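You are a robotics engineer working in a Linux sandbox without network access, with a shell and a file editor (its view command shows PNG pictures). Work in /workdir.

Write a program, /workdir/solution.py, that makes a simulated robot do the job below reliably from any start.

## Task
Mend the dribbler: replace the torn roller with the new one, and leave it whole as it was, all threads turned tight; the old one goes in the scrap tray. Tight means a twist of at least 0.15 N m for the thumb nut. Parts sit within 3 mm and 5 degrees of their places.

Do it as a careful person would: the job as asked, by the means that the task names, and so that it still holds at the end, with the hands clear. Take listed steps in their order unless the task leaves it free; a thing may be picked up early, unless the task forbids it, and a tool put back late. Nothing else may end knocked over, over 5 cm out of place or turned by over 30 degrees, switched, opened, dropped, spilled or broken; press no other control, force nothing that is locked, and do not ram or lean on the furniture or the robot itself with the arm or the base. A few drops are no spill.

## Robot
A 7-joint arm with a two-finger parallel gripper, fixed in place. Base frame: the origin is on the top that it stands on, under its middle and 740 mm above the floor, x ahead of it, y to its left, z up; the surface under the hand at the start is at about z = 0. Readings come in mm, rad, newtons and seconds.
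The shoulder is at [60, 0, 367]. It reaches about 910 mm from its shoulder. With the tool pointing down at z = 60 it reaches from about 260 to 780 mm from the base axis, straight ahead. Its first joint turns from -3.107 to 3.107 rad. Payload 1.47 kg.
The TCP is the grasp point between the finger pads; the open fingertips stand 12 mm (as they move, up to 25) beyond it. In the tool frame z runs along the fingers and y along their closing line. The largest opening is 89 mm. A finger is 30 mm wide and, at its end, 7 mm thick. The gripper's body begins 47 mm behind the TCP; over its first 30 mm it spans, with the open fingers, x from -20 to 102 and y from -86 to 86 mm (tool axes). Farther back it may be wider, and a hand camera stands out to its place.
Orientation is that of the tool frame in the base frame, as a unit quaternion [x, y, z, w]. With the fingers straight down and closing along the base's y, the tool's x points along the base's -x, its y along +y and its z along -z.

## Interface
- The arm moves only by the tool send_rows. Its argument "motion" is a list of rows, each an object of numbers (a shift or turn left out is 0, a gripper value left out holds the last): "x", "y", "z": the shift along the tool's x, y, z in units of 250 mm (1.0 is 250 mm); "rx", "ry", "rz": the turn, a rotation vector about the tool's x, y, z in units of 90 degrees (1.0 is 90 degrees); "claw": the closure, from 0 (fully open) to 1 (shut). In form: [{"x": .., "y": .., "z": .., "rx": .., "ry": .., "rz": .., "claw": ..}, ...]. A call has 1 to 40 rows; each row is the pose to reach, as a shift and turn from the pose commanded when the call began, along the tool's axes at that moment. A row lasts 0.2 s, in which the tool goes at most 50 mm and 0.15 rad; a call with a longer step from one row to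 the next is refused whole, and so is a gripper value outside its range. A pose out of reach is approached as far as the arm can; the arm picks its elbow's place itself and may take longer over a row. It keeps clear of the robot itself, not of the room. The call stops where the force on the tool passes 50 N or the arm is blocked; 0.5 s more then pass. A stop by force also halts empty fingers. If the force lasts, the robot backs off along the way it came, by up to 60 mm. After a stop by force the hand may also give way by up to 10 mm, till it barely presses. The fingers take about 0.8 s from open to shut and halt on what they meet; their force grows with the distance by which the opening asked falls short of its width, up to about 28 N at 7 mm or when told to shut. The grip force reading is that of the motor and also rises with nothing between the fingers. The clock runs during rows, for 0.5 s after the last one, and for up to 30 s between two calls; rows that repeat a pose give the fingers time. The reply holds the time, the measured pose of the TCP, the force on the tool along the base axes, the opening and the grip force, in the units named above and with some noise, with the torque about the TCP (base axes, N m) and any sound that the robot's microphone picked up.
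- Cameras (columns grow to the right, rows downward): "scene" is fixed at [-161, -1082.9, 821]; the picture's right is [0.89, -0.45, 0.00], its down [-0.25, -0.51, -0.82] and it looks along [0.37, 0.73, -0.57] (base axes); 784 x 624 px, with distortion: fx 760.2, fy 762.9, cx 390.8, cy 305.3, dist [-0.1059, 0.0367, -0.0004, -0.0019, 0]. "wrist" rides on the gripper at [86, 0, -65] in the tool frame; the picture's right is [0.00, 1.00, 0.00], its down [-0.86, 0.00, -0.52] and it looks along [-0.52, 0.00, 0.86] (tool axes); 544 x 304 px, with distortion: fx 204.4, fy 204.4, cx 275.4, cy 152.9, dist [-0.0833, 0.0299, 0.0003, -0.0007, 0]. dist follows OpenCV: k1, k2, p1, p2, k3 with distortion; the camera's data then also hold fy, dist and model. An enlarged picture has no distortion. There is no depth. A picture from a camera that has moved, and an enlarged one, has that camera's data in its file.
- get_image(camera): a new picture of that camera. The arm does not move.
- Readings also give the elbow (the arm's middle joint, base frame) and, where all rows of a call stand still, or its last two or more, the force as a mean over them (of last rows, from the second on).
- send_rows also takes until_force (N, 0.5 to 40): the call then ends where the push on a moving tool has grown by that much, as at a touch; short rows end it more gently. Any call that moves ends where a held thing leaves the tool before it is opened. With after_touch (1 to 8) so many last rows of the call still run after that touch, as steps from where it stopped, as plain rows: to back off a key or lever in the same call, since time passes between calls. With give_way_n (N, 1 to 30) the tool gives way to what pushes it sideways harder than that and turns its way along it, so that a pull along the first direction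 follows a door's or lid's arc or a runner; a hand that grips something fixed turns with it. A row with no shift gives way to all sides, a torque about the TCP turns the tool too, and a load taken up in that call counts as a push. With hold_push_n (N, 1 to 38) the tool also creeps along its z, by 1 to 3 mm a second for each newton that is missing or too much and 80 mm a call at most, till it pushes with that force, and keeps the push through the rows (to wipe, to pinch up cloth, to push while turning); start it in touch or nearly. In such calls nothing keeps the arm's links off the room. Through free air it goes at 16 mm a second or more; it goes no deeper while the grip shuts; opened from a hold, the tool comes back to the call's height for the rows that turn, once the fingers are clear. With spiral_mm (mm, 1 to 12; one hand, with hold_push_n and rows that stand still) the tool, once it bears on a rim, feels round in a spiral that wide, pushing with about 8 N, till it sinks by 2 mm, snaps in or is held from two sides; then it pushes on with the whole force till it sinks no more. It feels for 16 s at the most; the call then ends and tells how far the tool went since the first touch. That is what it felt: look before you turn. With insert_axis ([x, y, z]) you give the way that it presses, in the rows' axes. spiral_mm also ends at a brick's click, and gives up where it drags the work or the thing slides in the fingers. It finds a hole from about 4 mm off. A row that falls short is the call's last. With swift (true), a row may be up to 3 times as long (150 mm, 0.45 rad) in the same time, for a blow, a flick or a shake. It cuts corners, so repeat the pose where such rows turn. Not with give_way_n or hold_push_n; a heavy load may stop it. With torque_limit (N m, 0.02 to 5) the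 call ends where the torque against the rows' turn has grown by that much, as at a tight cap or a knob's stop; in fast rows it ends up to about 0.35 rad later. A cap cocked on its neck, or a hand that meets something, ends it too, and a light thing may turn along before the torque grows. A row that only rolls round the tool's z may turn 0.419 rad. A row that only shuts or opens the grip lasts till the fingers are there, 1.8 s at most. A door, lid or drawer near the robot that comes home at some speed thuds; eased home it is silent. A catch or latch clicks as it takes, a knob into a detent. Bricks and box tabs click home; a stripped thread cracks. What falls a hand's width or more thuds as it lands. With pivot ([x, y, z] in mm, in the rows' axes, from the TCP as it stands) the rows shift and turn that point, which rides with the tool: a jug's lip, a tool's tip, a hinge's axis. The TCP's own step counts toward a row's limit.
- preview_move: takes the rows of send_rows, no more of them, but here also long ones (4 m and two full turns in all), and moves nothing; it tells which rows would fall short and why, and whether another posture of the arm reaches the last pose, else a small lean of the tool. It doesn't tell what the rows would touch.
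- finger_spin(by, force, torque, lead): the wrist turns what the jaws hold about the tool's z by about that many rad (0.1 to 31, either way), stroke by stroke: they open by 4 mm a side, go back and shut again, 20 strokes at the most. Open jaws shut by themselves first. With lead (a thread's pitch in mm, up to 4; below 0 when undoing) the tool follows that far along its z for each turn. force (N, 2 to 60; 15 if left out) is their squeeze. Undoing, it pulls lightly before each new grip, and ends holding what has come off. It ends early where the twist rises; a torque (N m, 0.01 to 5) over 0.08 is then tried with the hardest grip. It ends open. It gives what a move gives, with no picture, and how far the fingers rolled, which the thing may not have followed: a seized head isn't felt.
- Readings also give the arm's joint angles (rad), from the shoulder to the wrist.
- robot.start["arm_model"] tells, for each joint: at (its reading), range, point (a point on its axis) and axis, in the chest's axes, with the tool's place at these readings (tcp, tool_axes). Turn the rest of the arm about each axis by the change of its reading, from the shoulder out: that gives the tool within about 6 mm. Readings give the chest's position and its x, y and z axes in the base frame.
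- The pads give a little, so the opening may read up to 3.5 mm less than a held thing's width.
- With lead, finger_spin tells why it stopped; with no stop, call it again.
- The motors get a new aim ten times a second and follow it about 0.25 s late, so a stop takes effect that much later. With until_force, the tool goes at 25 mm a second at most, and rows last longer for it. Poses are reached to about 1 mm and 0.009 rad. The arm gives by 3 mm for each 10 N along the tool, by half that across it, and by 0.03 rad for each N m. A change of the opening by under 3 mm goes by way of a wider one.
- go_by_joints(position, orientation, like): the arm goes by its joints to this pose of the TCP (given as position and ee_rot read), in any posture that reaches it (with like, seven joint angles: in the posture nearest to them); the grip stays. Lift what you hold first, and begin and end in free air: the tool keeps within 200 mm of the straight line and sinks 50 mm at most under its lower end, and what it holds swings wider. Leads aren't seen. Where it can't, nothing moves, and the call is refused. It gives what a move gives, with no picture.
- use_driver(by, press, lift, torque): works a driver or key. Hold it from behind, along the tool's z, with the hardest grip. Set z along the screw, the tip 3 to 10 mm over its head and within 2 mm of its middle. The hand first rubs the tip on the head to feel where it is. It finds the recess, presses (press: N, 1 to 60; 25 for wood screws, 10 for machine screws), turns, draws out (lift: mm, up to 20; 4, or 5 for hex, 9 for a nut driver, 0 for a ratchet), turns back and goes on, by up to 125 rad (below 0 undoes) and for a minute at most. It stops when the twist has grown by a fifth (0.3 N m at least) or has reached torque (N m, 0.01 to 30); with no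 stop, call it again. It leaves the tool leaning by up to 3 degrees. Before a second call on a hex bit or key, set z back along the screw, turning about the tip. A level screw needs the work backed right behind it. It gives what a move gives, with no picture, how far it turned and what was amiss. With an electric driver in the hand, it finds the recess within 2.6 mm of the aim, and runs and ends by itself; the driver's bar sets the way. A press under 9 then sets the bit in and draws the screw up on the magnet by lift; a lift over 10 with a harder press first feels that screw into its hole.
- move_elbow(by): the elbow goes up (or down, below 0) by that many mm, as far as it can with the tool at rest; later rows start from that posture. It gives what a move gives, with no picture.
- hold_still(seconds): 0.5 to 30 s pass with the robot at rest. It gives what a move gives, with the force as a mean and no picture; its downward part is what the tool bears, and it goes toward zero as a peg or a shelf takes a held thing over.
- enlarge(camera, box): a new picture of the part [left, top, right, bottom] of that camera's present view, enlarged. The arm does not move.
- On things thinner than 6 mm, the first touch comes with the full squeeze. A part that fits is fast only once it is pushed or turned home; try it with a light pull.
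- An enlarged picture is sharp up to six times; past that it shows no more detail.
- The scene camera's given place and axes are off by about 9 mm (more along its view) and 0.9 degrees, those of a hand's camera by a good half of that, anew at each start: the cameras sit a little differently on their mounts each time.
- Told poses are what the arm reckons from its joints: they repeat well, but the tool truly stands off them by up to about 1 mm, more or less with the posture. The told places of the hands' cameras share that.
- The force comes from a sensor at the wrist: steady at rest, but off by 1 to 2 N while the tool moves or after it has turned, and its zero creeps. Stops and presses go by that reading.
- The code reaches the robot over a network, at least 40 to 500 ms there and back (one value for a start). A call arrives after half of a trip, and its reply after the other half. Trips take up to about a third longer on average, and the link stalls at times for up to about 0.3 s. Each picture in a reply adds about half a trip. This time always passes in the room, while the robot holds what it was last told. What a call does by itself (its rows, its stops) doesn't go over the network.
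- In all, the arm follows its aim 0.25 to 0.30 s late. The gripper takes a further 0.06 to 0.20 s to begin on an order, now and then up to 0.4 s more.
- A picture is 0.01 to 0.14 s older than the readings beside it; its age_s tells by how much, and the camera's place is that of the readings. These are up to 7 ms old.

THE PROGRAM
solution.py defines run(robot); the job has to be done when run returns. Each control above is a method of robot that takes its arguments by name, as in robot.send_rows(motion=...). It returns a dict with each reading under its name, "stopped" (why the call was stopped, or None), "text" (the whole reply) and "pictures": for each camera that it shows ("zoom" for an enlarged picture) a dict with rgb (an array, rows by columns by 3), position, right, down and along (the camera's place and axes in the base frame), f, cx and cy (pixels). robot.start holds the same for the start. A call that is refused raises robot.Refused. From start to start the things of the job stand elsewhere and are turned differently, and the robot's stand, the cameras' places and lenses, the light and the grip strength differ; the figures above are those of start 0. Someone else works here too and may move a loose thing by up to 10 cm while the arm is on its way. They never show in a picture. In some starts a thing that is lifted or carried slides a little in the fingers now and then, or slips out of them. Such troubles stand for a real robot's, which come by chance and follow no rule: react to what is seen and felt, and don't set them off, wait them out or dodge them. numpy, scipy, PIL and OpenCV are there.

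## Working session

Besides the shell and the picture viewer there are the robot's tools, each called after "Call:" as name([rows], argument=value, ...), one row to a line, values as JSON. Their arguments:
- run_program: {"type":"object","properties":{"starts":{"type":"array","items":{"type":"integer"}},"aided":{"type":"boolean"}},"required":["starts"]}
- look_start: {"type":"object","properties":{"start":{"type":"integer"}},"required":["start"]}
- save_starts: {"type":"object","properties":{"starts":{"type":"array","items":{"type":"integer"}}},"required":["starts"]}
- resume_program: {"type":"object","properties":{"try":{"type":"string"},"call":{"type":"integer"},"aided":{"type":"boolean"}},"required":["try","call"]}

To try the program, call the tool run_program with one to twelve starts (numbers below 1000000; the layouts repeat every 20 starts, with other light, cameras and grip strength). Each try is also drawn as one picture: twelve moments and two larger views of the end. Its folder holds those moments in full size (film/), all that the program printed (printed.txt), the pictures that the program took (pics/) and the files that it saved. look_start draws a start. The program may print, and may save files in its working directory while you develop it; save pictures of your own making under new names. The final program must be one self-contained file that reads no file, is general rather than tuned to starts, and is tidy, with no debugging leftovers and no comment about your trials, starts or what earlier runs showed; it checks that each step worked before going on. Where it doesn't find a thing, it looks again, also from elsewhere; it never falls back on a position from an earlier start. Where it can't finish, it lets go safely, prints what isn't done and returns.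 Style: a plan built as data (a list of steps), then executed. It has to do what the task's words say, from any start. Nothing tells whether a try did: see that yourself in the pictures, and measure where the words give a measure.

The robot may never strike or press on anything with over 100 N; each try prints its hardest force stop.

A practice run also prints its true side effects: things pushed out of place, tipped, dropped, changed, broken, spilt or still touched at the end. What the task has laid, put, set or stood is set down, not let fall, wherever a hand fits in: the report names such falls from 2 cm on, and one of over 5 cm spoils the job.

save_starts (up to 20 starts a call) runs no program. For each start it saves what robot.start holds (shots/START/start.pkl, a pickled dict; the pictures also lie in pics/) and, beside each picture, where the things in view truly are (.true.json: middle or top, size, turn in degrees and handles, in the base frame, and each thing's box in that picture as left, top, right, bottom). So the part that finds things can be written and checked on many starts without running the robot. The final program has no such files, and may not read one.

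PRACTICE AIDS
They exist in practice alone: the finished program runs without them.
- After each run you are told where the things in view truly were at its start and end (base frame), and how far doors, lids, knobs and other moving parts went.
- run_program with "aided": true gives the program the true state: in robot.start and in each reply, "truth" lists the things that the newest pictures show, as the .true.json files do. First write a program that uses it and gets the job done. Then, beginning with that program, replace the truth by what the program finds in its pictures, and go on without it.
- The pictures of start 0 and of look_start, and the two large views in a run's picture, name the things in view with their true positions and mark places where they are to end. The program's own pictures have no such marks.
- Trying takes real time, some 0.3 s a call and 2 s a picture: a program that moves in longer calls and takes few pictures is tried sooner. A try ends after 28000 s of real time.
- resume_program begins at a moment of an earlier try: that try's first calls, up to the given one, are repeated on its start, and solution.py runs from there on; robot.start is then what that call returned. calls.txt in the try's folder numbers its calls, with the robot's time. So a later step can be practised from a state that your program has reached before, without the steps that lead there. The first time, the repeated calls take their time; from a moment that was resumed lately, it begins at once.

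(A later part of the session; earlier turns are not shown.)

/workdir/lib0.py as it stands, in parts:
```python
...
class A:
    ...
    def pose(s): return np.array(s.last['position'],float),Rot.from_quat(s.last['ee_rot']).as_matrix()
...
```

```bash
cd /workdir; ls runs/012_start0 | head -60 | tr '\n' ' '; cat > ana.py <<'E'
import json,sys,glob,numpy as np
from scipy.spatial.transform import Rotation as Rot
for d in sorted(glob.glob(sys.argv[1])):
    f=glob.glob(d+'/**/log.jsonl',recursive=True)
    if not f: continue
    print('==',d); prev={}; pose=None; rel={}
    for l in open(f[0]):
        r=json.loads(l)
        if r['position']: pose=(np.array(r['position']),Rot.from_quat(r['ee_rot']).as_matrix(),r['grip_width'],r['gripper_force'])
        if r['heard']: print('  heard',r['n'],r['tag'],r['heard'])
        for t in r['truth'] or []:
            if 'centre' not in t or pose is None: continue
            c=np.array(t['centre']); nm=t['name']; q=pose[1].T@(c-pose[0])
            near=np.linalg.norm(q[:2])<25 and -10<q[2]<50 and pose[3]>10
            if near:
                if nm in rel and (np.linalg.norm(q-rel[nm][0])>2.0 or abs(t['tilt']-rel[nm][1])>2): print('  slide',r['n'],r['tag'],nm,np.round(rel[nm][0],1),np.round(q,1),rel[nm][1],t['tilt'],pose[0],pose[2:])
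                rel[nm]=(q,t['tilt'])
            else:
                if nm in prev and np.linalg.norm(c-prev[nm])>4 and nm not in rel: print('  moved',r['n'],r['tag'],nm,prev[nm],c,t['tilt'],'hand',pose[0])
                rel.pop(nm,None)
            prev[nm]=c
E
python3 ana.py 'runs/012_*'; for s in 4 18 19; do grep -v '^$' runs/012_start$s/printed.txt | grep -v '^ \|Trace' | tail -4 | cut -c1-300; done; grep -h "finger_spin" runs/012_*/printed.txt | sed 's/.* w3/w3/' | cut -c1-200
```

```text
calls.txt film film.png log.jsonl p003_over.json p003_over.png p004_over.json p004_over.png p006_cal.json p006_cal.png p008_cal.json p008_cal.png p010_cal.json p010_cal.png p012_cal.json p012_cal.png p071_hand_nut.json p071_hand_nut.png p077_top_nonut.json p077_top_nonut.png p081_grip_plate.json p081_grip_plate.png p084_hand_plate.json p084_hand_plate.png p090_top_noplate.json p090_top_noplate.png p093_grip_gear.json p093_grip_gear.png p096_hand_gear.json p096_hand_gear.png p102_top_nogear.json p102_top_nogear.png p105_grip_torn.json p105_grip_torn.png p107_hand_torn.json p107_hand_torn.png p108_tray.json p108_tray.png p110_tray.json p110_tray.png p115_trayed.json p115_trayed.png p117_top_bare.json p117_top_bare.png p118_bare.json p118_bare.png p120_top_new .json p120_top_new .png p123_near_new.json p123_near_new.png p126_grip_new.json p126_grip_new.png p129_hand_new.json p129_hand_new.png p134_done_new.json p134_done_new.png p136_top_driv.json p136_top_driv.png p140_grip_gear.json p140_grip_gear.png == runs/012_start0
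  slide 18 unscrew side plate [ 3.4 23.9 27.8] [23.  -6.3 28.4] 0 1 [ 270.  -322.9  126.4] (23.6, 28.5)
  slide 24 unscrew side plate [ 3.8 23.8 27.9] [23.3 -6.4 28.4] 1 1 [ 270.  -323.2  126.4] (24.0, 28.0)
  slide 30 unscrew side plate [ 3.9 23.9 29. ] [23.4 -6.3 29.6] 1 1 [ 269.8 -323.2  127.6] (24.0, 28.2)
  slide 36 unscrew side plate [ 3.6 23.8 29.1] [23.1 -6.3 29.8] 1 1 [ 269.9 -322.9  127.8] (24.0, 28.1)
  slide 42 unscrew side plate [ 3.7 23.8 29.9] [23.2 -6.2 30.5] 1 1 [ 269.9 -323.1  128.4] (24.0, 27.9)
  slide 48 unscrew side plate [ 3.3 23.9 29.9] [23.1 -6.2 30.5] 1 1 [ 269.9 -322.9  128.5] (23.6, 28.1)
  slide 54 unscrew side plate [ 3.5 23.8 30.8] [22.8 -6.3 31.6] 1 1 [ 270.  -322.7  129.6] (24.0, 27.4)
  slide 60 unscrew side plate [ 3.7 23.8 31.7] [23.1 -6.4 32.4] 1 1 [ 270.1 -323.   130.4] (23.6, 28.1)
  slide 66 unscrew side plate [ 3.7 23.8 32.3] [22.7 -6.4 33.7] 1 1 [ 269.9 -322.5  131.8] (24.0, 28.0)
  slide 174 fit side plate [22.2 -8.9 44.8] [22.7 -9.3 32.1] 1 1 [ 269.7 -323.5  130.1] (24.0, 28.1)
  slide 176 screw side plate [22.7 -9.4 32. ] [ 2.6 24.1 31.4] 1 1 [ 270.3 -323.2  129.5] (24.0, 28.3)
  slide 181 screw side plate [ 19.7 -13.   32.2] [ 5.3 23.2 31.6] 1 1 [ 269.1 -322.7  129.6] (24.0, 28.0)
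  slide 186 screw side plate [ 19.9 -13.3  31.6] [ 5.8 23.3 31.1] 1 1 [ 269.4 -323.   129.1] (24.0, 28.0)
  slide 191 screw side plate [ 19.5 -13.   31.2] [ 5.8 23.2 30.5] 1 1 [ 269.1 -322.9  128.5] (23.6, 27.8)
  slide 196 screw side plate [ 19.5 -13.4  30.9] [ 6.2 23.3 30.1] 1 1 [ 269.1 -323.   128.2] (24.0, 28.4)
  slide 201 screw side plate [ 20.  -13.7  30.7] [ 7.1 23.2 30.2] 1 1 [ 270.  -323.3  128.2] (24.0, 27.7)
  slide 206 screw side plate [ 19.  -13.5  30.8] [ 6.  23.2 30.3] 1 1 [ 269.  -322.9  128.3] (24.0, 27.9)
  slide 211 screw side plate [ 19.7 -13.3  30.4] [ 6.3 23.  29.9] 1 1 [ 269.4 -322.8  127.9] (24.0, 28.2)
  slide 216 screw side plate [ 19.7 -13.6  30.1] [-22.7   5.   29.7] 1 0 [ 269.8 -323.2  127.7] (24.0, 27.6)
== runs/012_start10
  slide 18 unscrew side plate [ 7.2 22.8 27.7] [ 21.3 -10.3  28.4] 0 0 [ 220.2 -372.7  126.4] (24.1, 28.1)
  slide 24 unscrew side plate [ 7.8 22.8 27.7] [ 22.2 -10.2  28.5] 0 0 [ 219.6 -373.4  126.5] (24.1, 28.1)
  slide 30 unscrew side plate [ 7.9 22.8 28.8] [ 22.1 -10.   29.1] 0 0 [ 219.6 -373.1  127.2] (23.7, 27.9)
  slide 36 unscrew side plate [ 8.4 22.7 29.4] [ 22.5 -10.1  30.2] 0 0 [ 219.6 -373.5  128.3] (24.1, 28.3)
  slide 42 unscrew side plate [ 7.7 23.  30.3] [ 22.2 -10.4  30.9] 0 0 [ 219.9 -373.5  128.9] (23.7, 27.9)
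  slide 48 unscrew side plate [ 7.8 22.8 30.5] [ 21.7 -10.4  31.1] 0 0 [ 220.  -373.   129.1] (24.1, 27.7)
  slide 54 unscrew side plate [ 8.3 22.8 31.1] [ 22.2 -10.1  31.4] 0 0 [ 219.6 -373.3  129.5] (24.1, 28.0)
  slide 60 unscrew side plate [ 7.9 22.8 31.5] [ 22.1 -10.3  32.2] 0 0 [ 219.8 -373.4  130.2] (24.1, 27.4)
  slide 66 unscrew side plate [ 8.1 22.9 32.3] [ 22.  -10.6  33.3] 0 0 [ 220.  -373.3  131.4] (24.1, 28.1)
  slide 67 unscrew side plate [ 22.  -10.6  33.3] [ 21.8 -10.4  35.9] 0 0 [ 219.9 -373.1  133.9] (24.1, 27.9)
  slide 85 hand_plate side plate [ 6.6  0.4 15.9] [ 7.  -0.1 18.2] 0 0 [  60.  -295.    39.2] (24.8, 27.5)
  slide 176 fit side plate [ 16.2 -17.4  44.1] [ 15.7 -18.1  30.3] 1 1 [ 220.3 -372.9  128.3] (24.1, 27.7)
  slide 178 screw side plate [ 15.6 -18.1  30.3] [11.8 20.7 29.5] 1 1 [ 219.6 -372.7  127.6] (24.1, 27.8)
  slide 183 screw side plate [  7.5 -22.9  29.6] [19.3 14.1 28.8] 1 1 [ 220.  -372.9  126.8] (24.1, 27.9)
  slide 188 screw side plate [  7.3 -23.2  28.8] [20.3 13.4 28.3] 1 1 [ 220.2 -373.3  126.3] (24.1, 28.0)
  slide 193 screw side plate [  6.9 -23.1  28. ] [20.5 13.3 27.4] 1 1 [ 220.2 -373.4  125.4] (23.7, 28.2)
  slide 198 screw side plate [  7.  -23.3  27.9] [20.4 13.4 27. ] 1 1 [ 220.  -373.4  125.1] (23.7, 27.7)
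  slide 203 screw side plate [  7.  -23.2  26.9] [20.6 13.1 26.6] 1 1 [ 220.3 -373.4  124.6] (23.7, 27.5)
  slide 208 screw side plate [  6.4 -23.2  27. ] [20.3 13.3 26.5] 1 1 [ 219.9 -373.3  124.5] (24.1, 27.8)
  slide 213 screw side plate [  6.4 -23.4  26.8] [20.3 13.2 26.1] 1 1 [ 219.8 -373.2  124.1] (24.1, 27.7)
  slide 218 screw side plate [  7.1 -23.3  26.2] [-16.1  15.9  25.8] 1 0 [ 220.2 -372.7  123.7] (23.7, 27.8)
== runs/012_start14
  slide 18 unscrew side plate [ 5.6 22.3 27.6] [21.5 -8.  28.1] 0 1 [422.  169.6 126.1] (24.1, 27.8)
  slide 24 unscrew side plate [ 6.2 22.4 27.7] [21.9 -8.3 28.4] 1 1 [422.5 169.7 126.3] (23.5, 28.0)
  slide 30 unscrew side plate [ 6.2 22.4 28.5] [21.6 -8.4 29.3] 1 1 [422.3 170.  127.2] (24.1, 27.9)
  slide 36 unscrew side plate [ 6.  22.3 29.3] [21.8 -8.4 29.7] 1 1 [422.4 169.9 127.6] (24.1, 28.2)
  slide 42 unscrew side plate [ 6.1 22.6 29.4] [21.6 -8.2 30.3] 1 1 [422.2 169.8 128.2] (24.1, 28.2)
  slide 48 unscrew side plate [ 5.7 22.2 30.3] [21.3 -8.4 31.2] 1 1 [422.1 170.  129.1] (24.1, 27.9)
  slide 54 unscrew side plate [ 6.4 22.3 31.4] [21.9 -8.4 31.9] 1 1 [422.5 169.8 129.8] (23.5, 27.8)
  slide 60 unscrew side plate [ 6.4 22.5 31.6] [21.9 -8.3 32. ] 1 1 [422.5 169.6 130. ] (24.1, 27.9)
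  slide 66 unscrew side plate [ 5.9 22.4 31.8] [22.1 -8.8 33. ] 1 1 [422.8 170.2 131. ] (23.5, 27.6)
  slide 67 unscrew side plate [22.1 -8.8 33. ] [22.4 -9.2 36.2] 1 1 [423.1 170.3 134.2] (23.5, 28.5)
  slide 174 fit side plate [ 21.4 -10.7  43.9] [ 22.  -10.7  35.9] 1 1 [423.4 169.9 134. ] (23.5, 28.5)
  slide 176 screw side plate [ 22.1 -10.9  35.9] [ 3.4 23.4 34.9] 1 1 [422.6 170.3 132.9] (24.1, 28.2)
  slide 181 screw side plate [ 20.5 -11.2  34.7] [ 4.4 22.8 34.1] 1 1 [422.3 169.8 132.1] (24.1, 28.2)
  slide 186 screw side plate [ 20.5 -11.3  34.6] [ 4.7 22.7 34.2] 1 1 [422.2 170.  132.2] (24.1, 28.7)
  slide 191 screw side plate [ 20.4 -11.2  34. ] [ 4.6 22.8 33.5] 1 1 [422.3 170.  131.5] (23.5, 27.9)
  slide 196 screw side plate [ 20.5 -11.3  33.3] [ 4.5 22.6 32.9] 1 1 [422.1 170.1 130.9] (23.5, 27.9)
  slide 201 screw side plate [ 21.3 -11.1  32.8] [ 5.  22.9 32.4] 1 1 [422.5 170.4 130.3] (24.1, 28.2)
  slide 206 screw side plate [ 20.5 -11.   32. ] [ 4.6 22.8 31.3] 1 1 [422.2 170.  129.3] (24.1, 28.1)
  slide 211 screw side plate [ 21.1 -11.5  31. ] [ 5.7 22.6 30.5] 1 1 [422.3 170.7 128.5] (24.1, 28.4)
  slide 216 screw side plate [ 20.6 -11.5  30.2] [ 5.4 22.4 29.8] 1 1 [422.1 170.4 127.8] (23.5, 28.1)
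  slide 221 screw side plate [ 20.3 -11.4  29.4] [-22.6   1.   29. ] 1 0 [422.4 169.9 127.1] (23.5, 28.2)
== runs/012_start15
  slide 18 unscrew side plate [ 5.8 23.  27.6] [22.3 -8.5 28.4] 0 1 [ 490.1 -178.6  126.4] (24.0, 28.4)
  slide 24 unscrew side plate [ 6.  23.1 28. ] [22.3 -8.6 28.6] 1 1 [ 490.  -178.6  126.7] (23.7, 27.8)
  slide 30 unscrew side plate [ 6.5 23.1 28.6] [22.6 -8.6 29.1] 1 1 [ 490.1 -178.9  127.2] (24.0, 28.1)
  slide 36 unscrew side plate [ 5.6 23.  29.2] [22.2 -8.4 29.9] 1 1 [ 489.9 -178.6  127.9] (23.7, 28.0)
  slide 42 unscrew side plate [ 6.  23.2 30.1] [22.2 -8.4 30.7] 1 1 [ 490.  -178.7  128.6] (24.0, 27.4)
  slide 48 unscrew side plate [ 5.6 23.1 30.5] [22.  -8.6 31. ] 1 1 [ 489.9 -178.4  129. ] (24.0, 28.1)
  slide 54 unscrew side plate [ 5.9 23.1 31.5] [22.3 -8.2 31.9] 1 1 [ 489.8 -178.7  129.9] (24.0, 27.6)
  slide 60 unscrew side plate [ 5.9 23.  31.6] [22.4 -8.5 32.4] 1 1 [ 490.1 -178.8  130.4] (24.0, 28.2)
  slide 66 unscrew side plate [ 5.7 23.3 32.1] [22.3 -8.1 32.8] 1 1 [ 489.6 -178.7  130.9] (23.7, 28.0)
  slide 67 unscrew side plate [22.3 -8.1 32.8] [22.2 -8.4 36. ] 1 1 [ 489.8 -178.5  134.1] (23.7, 28.3)
  slide 174 fit side plate [ 20.9 -11.6  45. ] [ 20.8 -11.8  32.6] 1 1 [ 490.1 -178.9  130.5] (23.7, 28.5)
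  slide 176 screw side plate [ 20.8 -11.8  32.6] [ 5.  23.2 31.7] 1 1 [ 489.9 -178.7  129.7] (23.7, 27.4)
  slide 181 screw side plate [ 19.  -14.6  31.4] [ 8.6 22.2 30.9] 1 1 [ 490.1 -178.7  128.8] (24.0, 27.7)
  slide 186 screw side plate [ 18.3 -15.4  30.9] [ 9.5 22.  30.2] 1 1 [ 490.4 -178.6  128.2] (23.7, 27.4)
  slide 191 screw side plate [ 18.9 -15.1  30.6] [ 9.3 22.2 30.3] 1 1 [ 490.3 -178.8  128.2] (24.0, 28.4)
  slide 196 screw side plate [ 18.7 -15.5  30.2] [ 9.7 22.  29.6] 1 1 [ 490.5 -178.5  127.6] (24.0, 28.5)
  slide 201 screw side plate [ 18.9 -15.1  30. ] [ 9.4 22.1 29.3] 1 1 [ 490.3 -178.6  127.3] (24.0, 27.6)
  slide 206 screw side plate [ 18.6 -15.4  29.3] [ 9.1 21.9 28.9] 1 1 [ 490.1 -178.6  126.8] (24.0, 27.7)
  slide 211 screw side plate [ 18.1 -15.7  28.8] [ 9.5 22.  28.4] 1 1 [ 490.1 -178.8  126.4] (23.7, 28.0)
  slide 216 screw side plate [ 17.9 -15.7  29. ] [-23.6   2.1  28.4] 1 0 [ 489.9 -178.7  126.4] (24.0, 27.7)
== runs/012_start16
  slide 18 unscrew side plate [ 5.9 23.3 27.4] [22.2 -8.3 28. ] 0 0 [ 489.8 -178.6  126.1] (23.9, 28.0)
  slide 24 unscrew side plate [ 6.1 23.2 28.1] [22.5 -8.4 28.5] 0 0 [ 489.9 -178.9  126.6] (23.6, 27.9)
  slide 30 unscrew side plate [ 6.  23.3 28.6] [22.5 -8.5 29. ] 0 0 [ 490.  -178.9  127.1] (23.9, 27.8)
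  slide 36 unscrew side plate [ 5.7 23.2 29.3] [22.3 -8.6 30. ] 0 0 [ 490.  -178.7  128. ] (23.9, 28.0)
  slide 42 unscrew side plate [ 5.9 23.2 30.5] [22.4 -8.4 31.2] 0 0 [ 490.  -178.9  129.2] (23.9, 27.5)
  slide 48 unscrew side plate [ 6.2 23.2 30.8] [22.6 -8.2 31.4] 0 0 [ 489.8 -179.1  129.4] (23.9, 28.0)
  slide 54 unscrew side plate [ 5.7 23.3 31.3] [22.4 -8.6 31.8] 0 0 [ 490.2 -178.7  129.8] (23.9, 28.1)
  slide 60 unscrew side plate [ 5.6 23.3 31.9] [21.9 -8.5 32.2] 0 0 [ 489.8 -178.5  130.2] (23.9, 27.8)
  slide 66 unscrew side plate [ 6.2 23.3 32. ] [22.4 -8.4 32.8] 0 0 [ 489.8 -178.8  131. ] (23.6, 28.0)
  slide 67 unscrew side plate [22.4 -8.4 32.8] [22.  -8.4 36. ] 0 0 [ 489.6 -178.4  134.1] (23.6, 27.9)
  slide 174 fit side plate [ 20.5 -13.2  43.6] [ 20.6 -13.7  34.4] 1 1 [ 490.2 -179.8  132.4] (23.6, 28.2)
  slide 176 screw side plate [ 19.6 -13.7  33.3] [ 6.3 22.8 32.2] 1 1 [ 489.3 -179.1  130.2] (23.6, 28.3)
  slide 181 screw side plate [ 16.1 -17.2  32.6] [10.8 21.1 32.1] 1 1 [ 489.4 -179.1  130.1] (23.6, 27.8)
  slide 186 screw side plate [ 16.  -17.8  32.1] [11.6 21.  31.6] 1 1 [ 489.7 -179.1  129.6] (23.9, 28.3)
  slide 191 screw side plate [ 16.  -17.8  32.1] [12.1 20.8 31.4] 1 1 [ 489.9 -179.   129.5] (23.9, 27.9)
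  slide 196 screw side plate [ 16.1 -17.8  31.6] [12.5 20.5 31. ] 1 1 [ 490.1 -178.6  129.1] (23.9, 27.9)
  slide 201 screw side plate [ 16.  -17.9  31.6] [12.3 20.7 30.9] 1 1 [ 489.9 -178.9  129. ] (23.9, 27.7)
  slide 206 screw side plate [ 16.  -18.1  31.5] [12.9 20.4 30.9] 1 1 [ 490.2 -178.8  129. ] (23.6, 28.4)
  slide 211 screw side plate [ 16.1 -17.8  31. ] [12.3 20.7 30.3] 1 1 [ 490.  -178.9  128.4] (23.9, 27.4)
  slide 216 screw side plate [ 15.8 -18.2  30.5] [12.8 20.5 29.7] 1 1 [ 490.1 -178.9  127.8] (23.9, 28.3)
  slide 221 screw side plate [ 16.1 -18.2  29.8] [-23.    6.4  29.3] 1 0 [ 489.9 -178.7  127.4] (23.9, 27.9)
== runs/012_start18
  slide 18 unscrew side plate [ 5.9 23.5 28. ] [22.6 -8.3 28.3] 0 1 [ 419.1 -107.9  126.3] (23.9, 28.3)
  slide 24 unscrew side plate [ 5.4 23.4 27.8] [22.3 -8.3 28.5] 1 1 [ 419.1 -107.6  126.5] (23.7, 28.1)
  slide 30 unscrew side plate [ 5.6 23.4 28.4] [22.5 -8.7 29.4] 1 1 [ 419.4 -107.8  127.3] (23.9, 27.8)
  slide 36 unscrew side plate [ 5.8 23.5 29.5] [22.7 -8.2 30.1] 1 1 [ 419.2 -108.   128.1] (23.7, 27.4)
  slide 42 unscrew side plate [ 5.5 23.6 29.6] [22.6 -8.4 30.7] 1 1 [ 419.2 -108.   128.7] (23.9, 27.5)
  slide 48 unscrew side plate [ 5.8 23.7 30.3] [22.6 -8.5 30.8] 1 1 [ 419.2 -107.9  128.8] (23.9, 27.7)
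  slide 54 unscrew side plate [ 5.5 23.7 31. ] [22.4 -8.1 31.6] 1 1 [ 419.  -107.8  129.5] (23.9, 27.5)
  slide 60 unscrew side plate [ 5.3 23.4 31.7] [22.5 -8.1 32.2] 1 1 [ 418.9 -107.9  130.2] (23.9, 27.4)
  slide 66 unscrew side plate [ 5.7 23.6 32.2] [22.8 -8.2 34. ] 1 1 [ 419.2 -108.2  132. ] (23.7, 27.8)
  moved 138 top_driv drive gear [ 337. -280.    7.] [ 349. -335.    7.] 0 hand [ 336.7 -279.9   24.5]
== runs/012_start19
  slide 18 unscrew side plate [-19.8 -13.5  27.4] [-11.6  20.8  28. ] 0 1 [457.1 217.1 126. ] (23.9, 27.9)
  slide 24 unscrew side plate [-19.7 -13.5  28. ] [-11.5  21.1  28.5] 1 1 [457.1 216.9 126.5] (23.9, 27.6)
  slide 30 unscrew side plate [-19.5 -13.5  28.5] [-11.1  20.7  29.4] 1 1 [457.5 217.1 127.3] (23.9, 28.0)
  slide 36 unscrew side plate [-19.1 -13.3  29.4] [-11.1  20.9  29.9] 1 1 [457.5 217.  127.9] (23.9, 28.0)
  slide 42 unscrew side plate [-19.2 -13.6  30.8] [-10.9  21.1  31.2] 1 1 [457.5 216.8 129.1] (23.9, 27.7)
  slide 48 unscrew side plate [-19.3 -13.6  30.8] [-11.   21.   31.3] 1 1 [457.6 217.  129.3] (23.6, 27.4)
  slide 54 unscrew side plate [-19.5 -13.6  31.1] [-11.4  21.1  31.5] 1 1 [457.3 216.9 129.6] (23.9, 27.8)
  slide 60 unscrew side plate [-19.7 -13.7  31.5] [-11.6  20.7  32.5] 1 1 [457.2 217.2 130.5] (23.9, 27.4)
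  slide 66 unscrew side plate [-19.5 -13.8  32.8] [-11.9  20.8  33.7] 1 1 [456.7 217.4 131.7] (23.9, 27.7)
== runs/012_start2
  slide 18 unscrew side plate [ -6.4 -23.4  27.4] [-22.4   9.3  27.8] 0 1 [ 229.9 -376.8  125.9] (24.1, 28.0)
  slide 24 unscrew side plate [ -6.2 -23.5  28.2] [-22.3   9.1  28.8] 1 1 [ 230.  -376.8  126.7] (23.8, 28.0)
  slide 30 unscrew side plate [ -6.2 -23.7  28.8] [-22.5   9.2  29.3] 1 1 [ 229.9 -376.7  127.3] (24.1, 28.1)
  slide 36 unscrew side plate [ -6.  -23.5  28.9] [-22.    9.2  29.5] 1 1 [ 229.8 -377.   127.4] (24.1, 28.6)
  slide 42 unscrew side plate [ -6.1 -23.4  30.1] [-22.    9.2  30.6] 1 1 [ 229.7 -377.   128.5] (24.1, 28.2)
  slide 48 unscrew side plate [ -6.3 -23.7  30. ] [-22.4   9.1  30.8] 1 1 [ 229.9 -376.8  128.8] (24.1, 28.0)
  slide 54 unscrew side plate [ -6.5 -23.6  31.3] [-22.7   9.2  31.8] 1 1 [ 229.9 -376.5  129.8] (24.1, 28.0)
  slide 60 unscrew side plate [ -6.1 -23.4  31.6] [-22.2   9.3  32.1] 1 1 [ 229.8 -376.9  130.1] (24.1, 27.7)
  slide 66 unscrew side plate [ -6.3 -23.6  31.9] [-21.9   9.1  33.1] 1 1 [ 230.  -377.2  131. ] (23.8, 28.1)
  slide 67 unscrew side plate [-21.9   9.1  33.1] [-21.8   9.2  35.8] 1 1 [ 229.8 -377.2  133.7] (23.8, 27.7)
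  slide 176 fit side plate [-19.7  13.2  44. ] [-20.   13.3  33.6] 1 1 [ 230.1 -377.   131.6] (23.8, 28.0)
  slide 178 screw side plate [-19.8  13.4  33.6] [ -6.8 -23.7  30.6] 1 1 [ 229.9 -376.4  128.6] (23.8, 27.9)
  slide 183 screw side plate [-18.1  16.   30.7] [ -8.8 -22.8  30.1] 1 1 [ 230.5 -376.6  128.1] (24.1, 28.1)
  slide 188 screw side plate [-17.6  16.2  30.2] [ -9.6 -22.2  29.4] 1 1 [ 230.2 -376.8  127.4] (23.8, 27.8)
  slide 193 screw side plate [-17.8  16.2  29.5] [ -9.  -22.7  28.9] 1 1 [ 230.6 -376.6  126.9] (23.8, 27.3)
  slide 198 screw side plate [-17.8  16.4  29.1] [ -9.4 -22.6  28.3] 1 1 [ 230.3 -376.5  126.3] (24.1, 28.1)
  slide 203 screw side plate [-17.4  16.1  28.4] [ -9.2 -22.4  27.7] 1 1 [ 230.7 -376.8  125.7] (24.1, 28.0)
  slide 208 screw side plate [-17.4  16.1  27.6] [ -9.1 -22.4  26.8] 1 1 [ 230.7 -376.8  124.8] (24.1, 28.3)
  slide 213 screw side plate [-17.3  16.6  27.1] [ -9.7 -22.2  26.1] 1 1 [ 230.6 -376.9  124.2] (23.8, 27.8)
  slide 218 screw side plate [-17.5  16.4  26.8] [22.8 -8.8 26.2] 1 0 [ 229.9 -376.8  124.4] (23.8, 28.3)
== runs/012_start21
  slide 18 unscrew side plate [ 9.2 22.  27.5] [ 19.9 -12.2  28.1] 0 1 [ 419.2 -177.8  126.1] (23.6, 27.5)
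  slide 24 unscrew side plate [ 9.5 22.2 27.8] [ 20.2 -12.6  28.3] 1 1 [ 419.5 -178.2  126.3] (23.9, 28.3)
  slide 30 unscrew side plate [ 9.6 22.2 28.4] [ 20.2 -12.3  29.1] 1 1 [ 419.3 -178.2  127. ] (23.9, 28.2)
  slide 36 unscrew side plate [ 9.5 22.  29. ] [ 20.3 -12.3  29.7] 1 1 [ 419.4 -178.2  127.6] (23.9, 27.5)
  slide 42 unscrew side plate [ 9.1 22.3 29.5] [ 19.7 -12.5  30.1] 1 1 [ 419.3 -177.5  128.2] (23.9, 28.1)
  slide 48 unscrew side plate [10.  22.1 30.2] [ 20.6 -12.3  30.8] 1 1 [ 419.4 -178.5  128.8] (23.6, 28.2)
  slide 54 unscrew side plate [ 9.1 22.  30.9] [ 20.1 -12.2  31.5] 1 1 [ 419.2 -178.   129.5] (23.9, 27.8)
  slide 60 unscrew side plate [ 9.5 22.1 31.4] [ 20.2 -12.6  32.1] 1 1 [ 419.5 -178.1  130.1] (23.9, 28.4)
  slide 66 unscrew side plate [10.  22.1 32.1] [ 21.  -12.2  32.9] 1 1 [ 419.4 -178.9  130.9] (23.9, 28.4)
  slide 67 unscrew side plate [ 21.  -12.2  32.9] [ 20.8 -11.2  35.5] 1 1 [ 418.3 -179.   133.5] (23.9, 27.6)
  slide 160 fit drive gear [-19.6  -0.5  45.3] [-17.6   0.3  31.8] 0 0 [ 397.7 -157.3  115.8] (24.8, 27.9)
  slide 176 fit side plate [ 19.1 -14.8  43.9] [ 18.8 -15.2  31. ] 1 1 [ 419.1 -179.   129. ] (23.6, 27.8)
  slide 178 screw side plate [ 18.9 -15.2  30.9] [ 9.3 22.4 30.4] 1 1 [ 419.7 -178.6  128.4] (23.6, 27.6)
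  slide 183 screw side plate [ 15.6 -18.6  30.2] [13.  20.7 29.3] 1 1 [ 419.4 -178.8  127.5] (23.9, 28.0)
  slide 188 screw side plate [ 15.8 -18.9  29.6] [13.5 20.2 29.1] 1 1 [ 419.8 -178.6  127.1] (23.6, 27.5)
  slide 193 screw side plate [ 15.6 -18.9  29.2] [13.9 20.2 28.5] 1 1 [ 419.9 -178.6  126.6] (23.9, 27.9)
  slide 198 screw side plate [ 15.6 -19.2  28.5] [14.  20.2 28. ] 1 1 [ 419.9 -178.6  126.2] (23.9, 28.6)
  slide 203 screw side plate [ 15.2 -19.1  27.9] [13.8 20.2 27.2] 1 1 [ 419.7 -178.7  125.3] (23.9, 27.9)
  slide 208 screw side plate [ 14.8 -19.4  26.9] [13.7 20.  26. ] 1 1 [ 419.4 -178.7  124.1] (23.9, 28.1)
  slide 213 screw side plate [ 15.3 -19.4  25.9] [14.4 19.8 25.2] 1 1 [ 419.9 -178.6  123.3] (23.6, 28.2)
  slide 218 screw side plate [ 14.8 -19.5  25.1] [-22.6   8.4  24.9] 1 0 [ 419.4 -178.6  123. ] (23.6, 28.3)
== runs/012_start4
  slide 18 unscrew side plate [ 4.8 23.9 27.9] [22.8 -8.1 28.5] 0 0 [373.2 170.2 126.5] (24.0, 27.9)
  slide 24 unscrew side plate [ 4.8 24.2 27.8] [22.6 -8.  28.6] 0 0 [373.  170.1 126.6] (23.6, 28.1)
  slide 30 unscrew side plate [ 4.9 23.9 28.5] [22.9 -8.1 29.1] 0 0 [373.3 170.2 127.1] (24.0, 27.0)
  slide 36 unscrew side plate [ 4.7 24.1 28.8] [22.3 -8.2 29.6] 0 0 [372.8 170.4 127.6] (23.6, 28.2)
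  slide 42 unscrew side plate [ 5.5 24.1 30. ] [23.2 -8.2 30.8] 0 0 [373.7 170.2 128.8] (24.0, 28.2)
  slide 48 unscrew side plate [ 5.1 24.1 30.6] [22.7 -8.1 31.3] 0 0 [373.2 170.2 129.3] (24.0, 27.9)
  slide 54 unscrew side plate [ 5.3 24.  30.8] [23.2 -8.1 31.4] 0 0 [373.5 170.2 129.4] (24.0, 28.0)
  slide 60 unscrew side plate [ 5.2 24.2 31.3] [23.  -8.2 32. ] 0 0 [373.3 170.1 130.1] (24.0, 27.7)
  slide 66 unscrew side plate [ 4.9 24.1 32. ] [23.1 -7.8 33. ] 0 0 [373.3 170.  131. ] (24.0, 27.9)
  slide 67 unscrew side plate [23.1 -7.8 33. ] [23.1 -8.  36.1] 0 0 [373.3 170.1 134.2] (24.0, 27.9)
  moved 138 top_driv drive gear [486.  60.   7.] [479.  -2.   7.] 0 hand [485.7  59.3  25.6]
== runs/012_start5
  slide 18 unscrew side plate [ 0.2 24.  27.4] [24.2 -2.1 28.2] 0 1 [ 560.7 -179.6  126.2] (24.1, 27.7)
  slide 24 unscrew side plate [ 0.2 23.7 28.6] [24.  -2.1 29.1] 1 1 [ 560.6 -179.6  127. ] (23.8, 27.9)
  slide 30 unscrew side plate [ 0.4 23.8 28.9] [24.4 -2.1 29.4] 1 1 [ 560.8 -179.8  127.4] (24.1, 28.0)
  slide 36 unscrew side plate [-0.1 23.6 29.6] [23.8 -2.1 30. ] 1 1 [ 560.5 -179.3  128. ] (24.1, 27.3)
  slide 42 unscrew side plate [ 0.4 23.7 29.5] [24.6 -2.1 30.2] 1 1 [ 560.8 -180.1  128.2] (24.1, 28.0)
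  slide 48 unscrew side plate [-0.5 23.8 30.6] [23.7 -2.  31.1] 1 1 [ 560.3 -179.3  129.1] (24.1, 27.6)
  slide 54 unscrew side plate [-0.  23.7 31.2] [24.1 -2.  31.6] 1 1 [ 560.5 -179.6  129.6] (23.8, 28.0)
  slide 60 unscrew side plate [ 0.8 23.7 31.9] [24.7 -2.1 32.1] 1 1 [ 560.9 -180.   130.2] (24.1, 28.2)
  slide 66 unscrew side plate [ 0.3 23.7 32.7] [24.2 -2.7 34.2] 1 1 [ 561.  -179.4  132.2] (24.1, 28.0)
  slide 162 fit drive gear [-18.8  -0.2  45.4] [-18.   -0.2  32.5] 0 0 [ 539.5 -157.7  116.6] (24.8, 28.1)
  slide 178 fit side plate [23.5 -7.3 44.4] [23.6 -7.  32. ] 1 1 [ 560.4 -179.3  130. ] (24.1, 28.4)
  slide 180 screw side plate [23.6 -7.  32. ] [-0.1 24.4 31.5] 1 1 [ 560.5 -179.   129.5] (24.1, 27.8)
  slide 185 screw side plate [ 21.5 -11.   31.2] [ 3.5 24.1 30.8] 1 1 [ 560.2 -179.2  128.8] (23.8, 27.2)
  slide 190 screw side plate [ 21.6 -11.3  31.1] [ 4.4 23.9 30.7] 1 1 [ 560.3 -179.1  128.6] (24.1, 28.2)
  slide 195 screw side plate [ 21.5 -11.6  30.3] [ 4.4 24.1 29.9] 1 1 [ 560.3 -179.3  127.9] (24.1, 28.1)
  slide 200 screw side plate [ 21.1 -11.7  29.6] [ 3.7 24.1 29.3] 1 1 [ 560.  -179.5  127.2] (24.1, 27.6)
  slide 205 screw side plate [ 21.2 -11.8  29.6] [ 4.6 23.8 29.2] 1 1 [ 560.2 -179.1  127.2] (23.8, 28.1)
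  slide 210 screw side plate [ 20.5 -11.7  29.4] [ 3.7 24.  28.9] 1 1 [ 559.7 -179.7  126.8] (24.1, 27.7)
  slide 215 screw side plate [ 21.  -11.8  28.7] [ 4.4 23.8 28.3] 1 1 [ 560.  -179.2  126.3] (24.1, 27.9)
== runs/012_start7
  slide 18 unscrew side plate [ 5.7 23.9 27.1] [23.6 -7.9 27.5] 0 0 [ 525.2 -215.   125.5] (23.9, 27.7)
  slide 24 unscrew side plate [ 5.8 23.9 27.8] [23.3 -8.1 28.4] 0 0 [ 525.3 -214.5  126.4] (23.6, 28.0)
  slide 36 unscrew side plate [ 6. 24. 29.] [23.6 -8.  29.2] 0 0 [ 525.3 -214.8  127.3] (23.9, 27.6)
  slide 42 unscrew side plate [ 5.5 24.1 29.6] [23.3 -7.9 30.2] 0 0 [ 525.2 -214.5  128.2] (23.9, 28.0)
  slide 48 unscrew side plate [ 5.8 24.2 30.4] [23.4 -8.2 31. ] 0 0 [ 525.4 -214.4  129.2] (23.9, 28.5)
  slide 54 unscrew side plate [ 5.8 24.  30.6] [23.4 -8.2 31. ] 0 0 [ 525.4 -214.6  129. ] (23.9, 27.7)
  slide 60 unscrew side plate [ 5.2 24.  31.5] [22.9 -8.  32. ] 0 0 [ 525.  -214.3  130. ] (23.9, 28.4)
  slide 66 unscrew side plate [ 5.9 23.9 32.5] [23.3 -8.2 33.4] 0 0 [ 525.5 -214.4  131.4] (23.6, 27.6)
  slide 67 unscrew side plate [23.3 -8.2 33.4] [22.9 -8.4 35.5] 0 0 [ 525.4 -214.   133.5] (23.6, 28.6)
  slide 174 fit side plate [ 19.8 -13.3  43.9] [ 20.7 -12.6  30.8] 1 1 [ 525.4 -214.9  128.8] (23.6, 28.1)
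  slide 176 screw side plate [ 20.6 -12.8  30.8] [ 6.6 23.4 30.4] 1 1 [ 526.  -214.2  128.5] (23.6, 28.0)
  slide 181 screw side plate [ 14.8 -16.7  30.3] [ 8.9 21.2 29.4] 1 1 [ 523.4 -214.8  127.5] (23.6, 28.2)
  slide 186 screw side plate [ 14.5 -17.2  29.8] [ 9.9 20.9 29.1] 1 1 [ 523.6 -214.7  127.2] (23.9, 28.1)
  slide 191 screw side plate [ 14.8 -17.   29.4] [ 9.7 21.1 28.9] 1 1 [ 523.7 -214.8  127. ] (23.9, 27.8)
  slide 196 screw side plate [ 14.7 -17.3  29.5] [ 9.5 21.  28.8] 1 1 [ 523.4 -214.8  126.9] (23.9, 27.6)
  slide 201 screw side plate [ 14.4 -17.4  29.3] [10.2 20.6 28.8] 1 1 [ 523.6 -214.6  126.9] (23.6, 28.5)
  slide 206 screw side plate [ 14.6 -17.   29.2] [10.  20.9 28.7] 1 1 [ 523.8 -214.8  126.7] (23.6, 27.3)
  slide 211 screw side plate [ 15.2 -17.1  28.4] [ 9.9 21.  27.9] 1 1 [ 523.9 -214.7  126. ] (23.9, 27.9)
  slide 216 screw side plate [ 15.2 -17.4  28.2] [-23.7   6.9  27.9] 1 0 [ 525.9 -214.9  125.9] (23.9, 27.5)
go [486.   60.   25.5]  t226.0 p[485.2, 59.1, 25.2] yaw-0.1 tl[ 0. -0.] F[-0.04, -0.14, 0.43] T[-0.03, 0.0, -0.01] w0.0 g22.3 
LOST t226.0 p[485.2, 59.1, 25.2] yaw-0.1 tl[ 0. -0.] F[-0.04, -0.14, 0.43] T[-0.03, 0.0, -0.01] w0.0 g22.3 
hold_still {'seconds': 2} t228.8 p[485.3, 59.0, 25.3] yaw-0.1 tl[ 0. -0.] F[0.07, -0.14, 0.13] T[0.05, 0.02, 0.0] w0.0 g22.8 
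<run_path>.run2.<locals>.Lost
go [ 337.  -280.    25.5]  t268.1 p[337.2, -279.0, 24.9] yaw-44.9 tl[0.3 0. ] F[0.07, -0.16, 0.42] T[0.01, 0.03, 0.0] w0.0 g22.0 
LOST t268.1 p[337.2, -279.0, 24.9] yaw-44.9 tl[0.3 0. ] F[0.07, -0.16, 0.42] T[0.01, 0.03, 0.0] w0.0 g22.0 
hold_still {'seconds': 2} t271.1 p[337.2, -279.1, 24.9] yaw-44.9 tl[ 0.3 -0.1] F[0.21, -0.13, 0.06] T[0.03, 0.08, 0.0] w0.0 g22.1 
<run_path>.run2.<locals>.Lost
roll -0.57  t309.7 p[457.8, 217.4, 127.9] yaw31.1 tl[ 0.1 -0.1] F[0.4, -0.7, 0.6] T[0.15, 0.07, -0.01] w33.6 g0.0  [0.302, 0.307, 0.192, 2.311, -0.117, 0.529, 0.044]
finger_spin {'by': 3, 'lead': 0.8, 'force': 25, 'torque': 0.24} t319.7 p[457.2, 216.9, 127.1] yaw-141.0 tl[0.2 0.2] F[-0.11, 0.29, 0.32] T[-0.03, 0.01, 0.0] w35.9 g0.1 fingers rolled: 3.002 | strokes: 2
go [428. 188. 180.]  t323.4 p[447.8, 207.6, 171.5] yaw162.3 tl[0.2 0.1] F[-0.4, 0.2, -0.2] T[-0.05, -0.07, 0.01] w35.9 g0.1 out of reach, approached as far as the arm can: row 8 (row 8: joint 7 at its end (1 is at the shoulder); short by 2.0 mm and 0.122 rad)
AssertionError
w35.5 g0.0 fingers rolled: 0.017 | strokes: 2 | stopped: the twist at the wrist rose to the torque asked for
w35.6 g0.0 fingers rolled: 0.82 | strokes: 2 | stopped: the twist at the wrist rose to the torque asked for
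w36.8 g0.1 fingers rolled: 0.768 | strokes: 2 | stopped: the twist at the wrist rose to the torque asked for
w36.9 g0.1 fingers rolled: 3.002 | strokes: 3
w36.1 g0.0 fingers rolled: 0.663 | strokes: 2 | stopped: the twist at the wrist rose to the torque asked for
w35.9 g0.1 fingers rolled: 3.002 | strokes: 2
w35.6 g0.0 fingers rolled: 3.002 | strokes: 2
w35.6 g0.0 fingers rolled: 3.002 | strokes: 3
w35.6 g0.1 fingers rolled: 0.017 | strokes: 2 | stopped: the twist at the wrist rose to the torque asked for
w36.9 g0.0 fingers rolled: 3.002 | strokes: 2
```

```bash
cd /workdir; ls; wc -l *.py; cat lib0.py
```

```text
__pycache__
ana.py
gather.py
lib0.py
mont.py
pics
runs
shots
solution.py
start0
tab.py
   21 ana.py
  111 gather.py
   77 lib0.py
   12 mont.py
  188 solution.py
   10 tab.py
  419 total
import numpy as np, json, time
from scipy.spatial.transform import Rotation as Rot
from scipy.optimize import least_squares
Z=np.array([0,0,1.])
def Rdown(yaw):
    c,s=np.cos(yaw),np.sin(yaw)
    return np.array([[c,s,0],[s,-c,0],[0,0,-1.]])
def tip(w): return 12+np.sqrt(55**2-(35.465-(89-w)/2)**2)-42.04
def cl(w): return float(np.clip(1-w/88.9,0,1))
def short(r):
    R=Rot.from_quat(r['ee_rot']).as_matrix()
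    ex=[l for l in r['text'].split('\n') if not l.startswith(('chest','elbow','joint','truth','time','position','ee_rot','contact_f','wrist_t','grip','mean force','stops so'))]
    return f"t{r['time']} p{r['position']} yaw{np.degrees(np.arctan2(R[1,0],R[0,0])):.1f} tl{np.round(np.degrees(R[:2,2]),1)} F{r.get('mean force',r['contact_force'])} T{r['wrist_torque']} w{r['grip_width']} g{r['gripper_force']} "+' | '.join(ex)[:250]
class Kin:
    def __init__(s,start):
        m=start['arm_model']; s.m=m; s.at=np.array(m['at']); s.pt=np.array(m['point']); s.ax=np.array(m['axis']); s.ax/=np.linalg.norm(s.ax,axis=1)[:,None]
        s.C=np.array(start['chest axes']).T; s.c=np.array(start['chest position']); s.rng=np.array(m['range'])
    def fk(s,q):
        R=np.eye(3);t=np.zeros(3)
        Rs=Rot.from_rotvec(s.ax*(np.array(q)-s.at)[:,None]).as_matrix()
        for Ri,p in zip(Rs,s.pt):
            t=t+R@(p-Ri@p);R=R@Ri
        return s.c+s.C@(R@np.array(s.m['tcp'])+t), s.C@R@np.array(s.m['tool_axes']).T
    def ik(s,p,R):
        az=np.arctan2(p[1],p[0]-s.pt[0,0]); yaw=np.arctan2(R[1,0],R[0,0])
        q0=np.array([az,0.3,0,1.7,0,1.2,(az-yaw+np.pi)%(2*np.pi)-np.pi])
        def f(q):
            a,b=s.fk(q); return np.r_[a-p,200*Rot.from_matrix(b@R.T).as_rotvec(),3*q[2]]
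        r=least_squares(f,np.clip(q0,s.rng[:,0]+.01,s.rng[:,1]-.01),bounds=(s.rng[:,0],s.rng[:,1]))
        return r.x,np.linalg.norm(r.fun[:6])
class A:
    def __init__(s,robot):
        s.r=robot; s.last=robot.start; s.cmd=s.pose(); s.scene=robot.start['pictures'].get('scene')
        s.kin=Kin(robot.start) if 'arm_model' in robot.start else None
    def pose(s): return np.array(s.last['position'],float),Rot.from_quat(s.last['ee_rot']).as_matrix()
    def rows(s,p,R,claw=None,step=40):
        p0,R0=s.cmd; d=R0.T@(np.array(p)-p0); w=Rot.from_matrix(R0.T@R).as_rotvec()
        n=int(max(1,np.ceil(np.linalg.norm(d)/step),np.ceil(np.linalg.norm(w)/0.14)))
        out=[]
        for k in range(1,n+1):
            a=d*k/n/250;b=w*k/n/(np.pi/2)
            r=dict(x=a[0],y=a[1],z=a[2],rx=b[0],ry=b[1],rz=b[2])
            if claw is not None:r['claw']=claw
            out.append({k:float(v) for k,v in r.items()})
        return out
    def go(s,p,R=None,w=None,hold=0,step=40,**k):
        R=s.cmd[1] if R is None else R
        rows=s.rows(p,R,None if w is None else cl(w),step); rows+=[rows[-1]]*hold
        s.last=s.r.send_rows(motion=rows,**k)
        s.cmd=(np.array(p,float),R)
        if s.last['stopped'] or 'hold_push_n' in k or np.linalg.norm(s.pose()[0]-p)>8: s.cmd=s.pose()
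        if k or s.last['stopped'] or w==0 or np.linalg.norm(s.pose()[0]-p)>1.5: print('go',np.round(p,1),k or '',short(s.last))
        assert 'out of reach' not in s.last['text']
        return s.last
    def roll(s,ang,step=0.41,**k):
        n=int(np.ceil(abs(ang)/step))
        s.last=s.r.send_rows(motion=[dict(rz=ang*(i+1)/n/(np.pi/2)) for i in range(n)],**k)
        s.cmd=(s.cmd[0],s.cmd[1]@Rot.from_rotvec([0,0,ang]).as_matrix())
        if 'now the measured' in s.last['text'] or 'hold_push_n' in k: s.cmd=s.pose()
        print('roll',round(ang,2),k or '',short(s.last),s.last['joint angles'])
        assert 'out of reach' not in s.last['text']
        return s.last
    def joints(s,p,R):
        q,e=s.kin.ik(np.array(p,float),R)
        s.call('go_by_joints',position=[float(x) for x in p],orientation=Rot.from_matrix(R).as_quat().tolist(),like=q.tolist())
        s.cmd=(np.array(p,float),R); print(np.round(q,2),s.last['joint angles'])
    def call(s,name,**k):
        s.last=getattr(s.r,name)(**k); s.cmd=s.pose(); print(name,k if name!='go_by_joints' else '',short(s.last)); return s.last
    def zs(s,P,half=45):
        c=s.scene
        if c is None: c=s.scene=s.r.get_image(camera='scene')['pictures']['scene']
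        d=np.array(P)-c['position']; z=d@c['along']; x=d@c['right']/z;y=d@c['down']/z; k=1+c['dist'][0]*(x*x+y*y)
        u=c['cx']+c['f']*x*k;v=c['cy']+c['f']*y*k
        return s.r.enlarge(camera='scene',box=[int(u-half*1.25),int(v-half),int(u+half*1.25),int(v+half)])
    def zw(s,box=(205,125,345,205)):
        return s.r.enlarge(camera='wrist',box=list(box))
def tr(r,name): print('   TRUE',name,[(t['centre'],t['yaw'],t['tilt'],t['foot_top_z']) for t in r['truth'] if t['name']==name])
```

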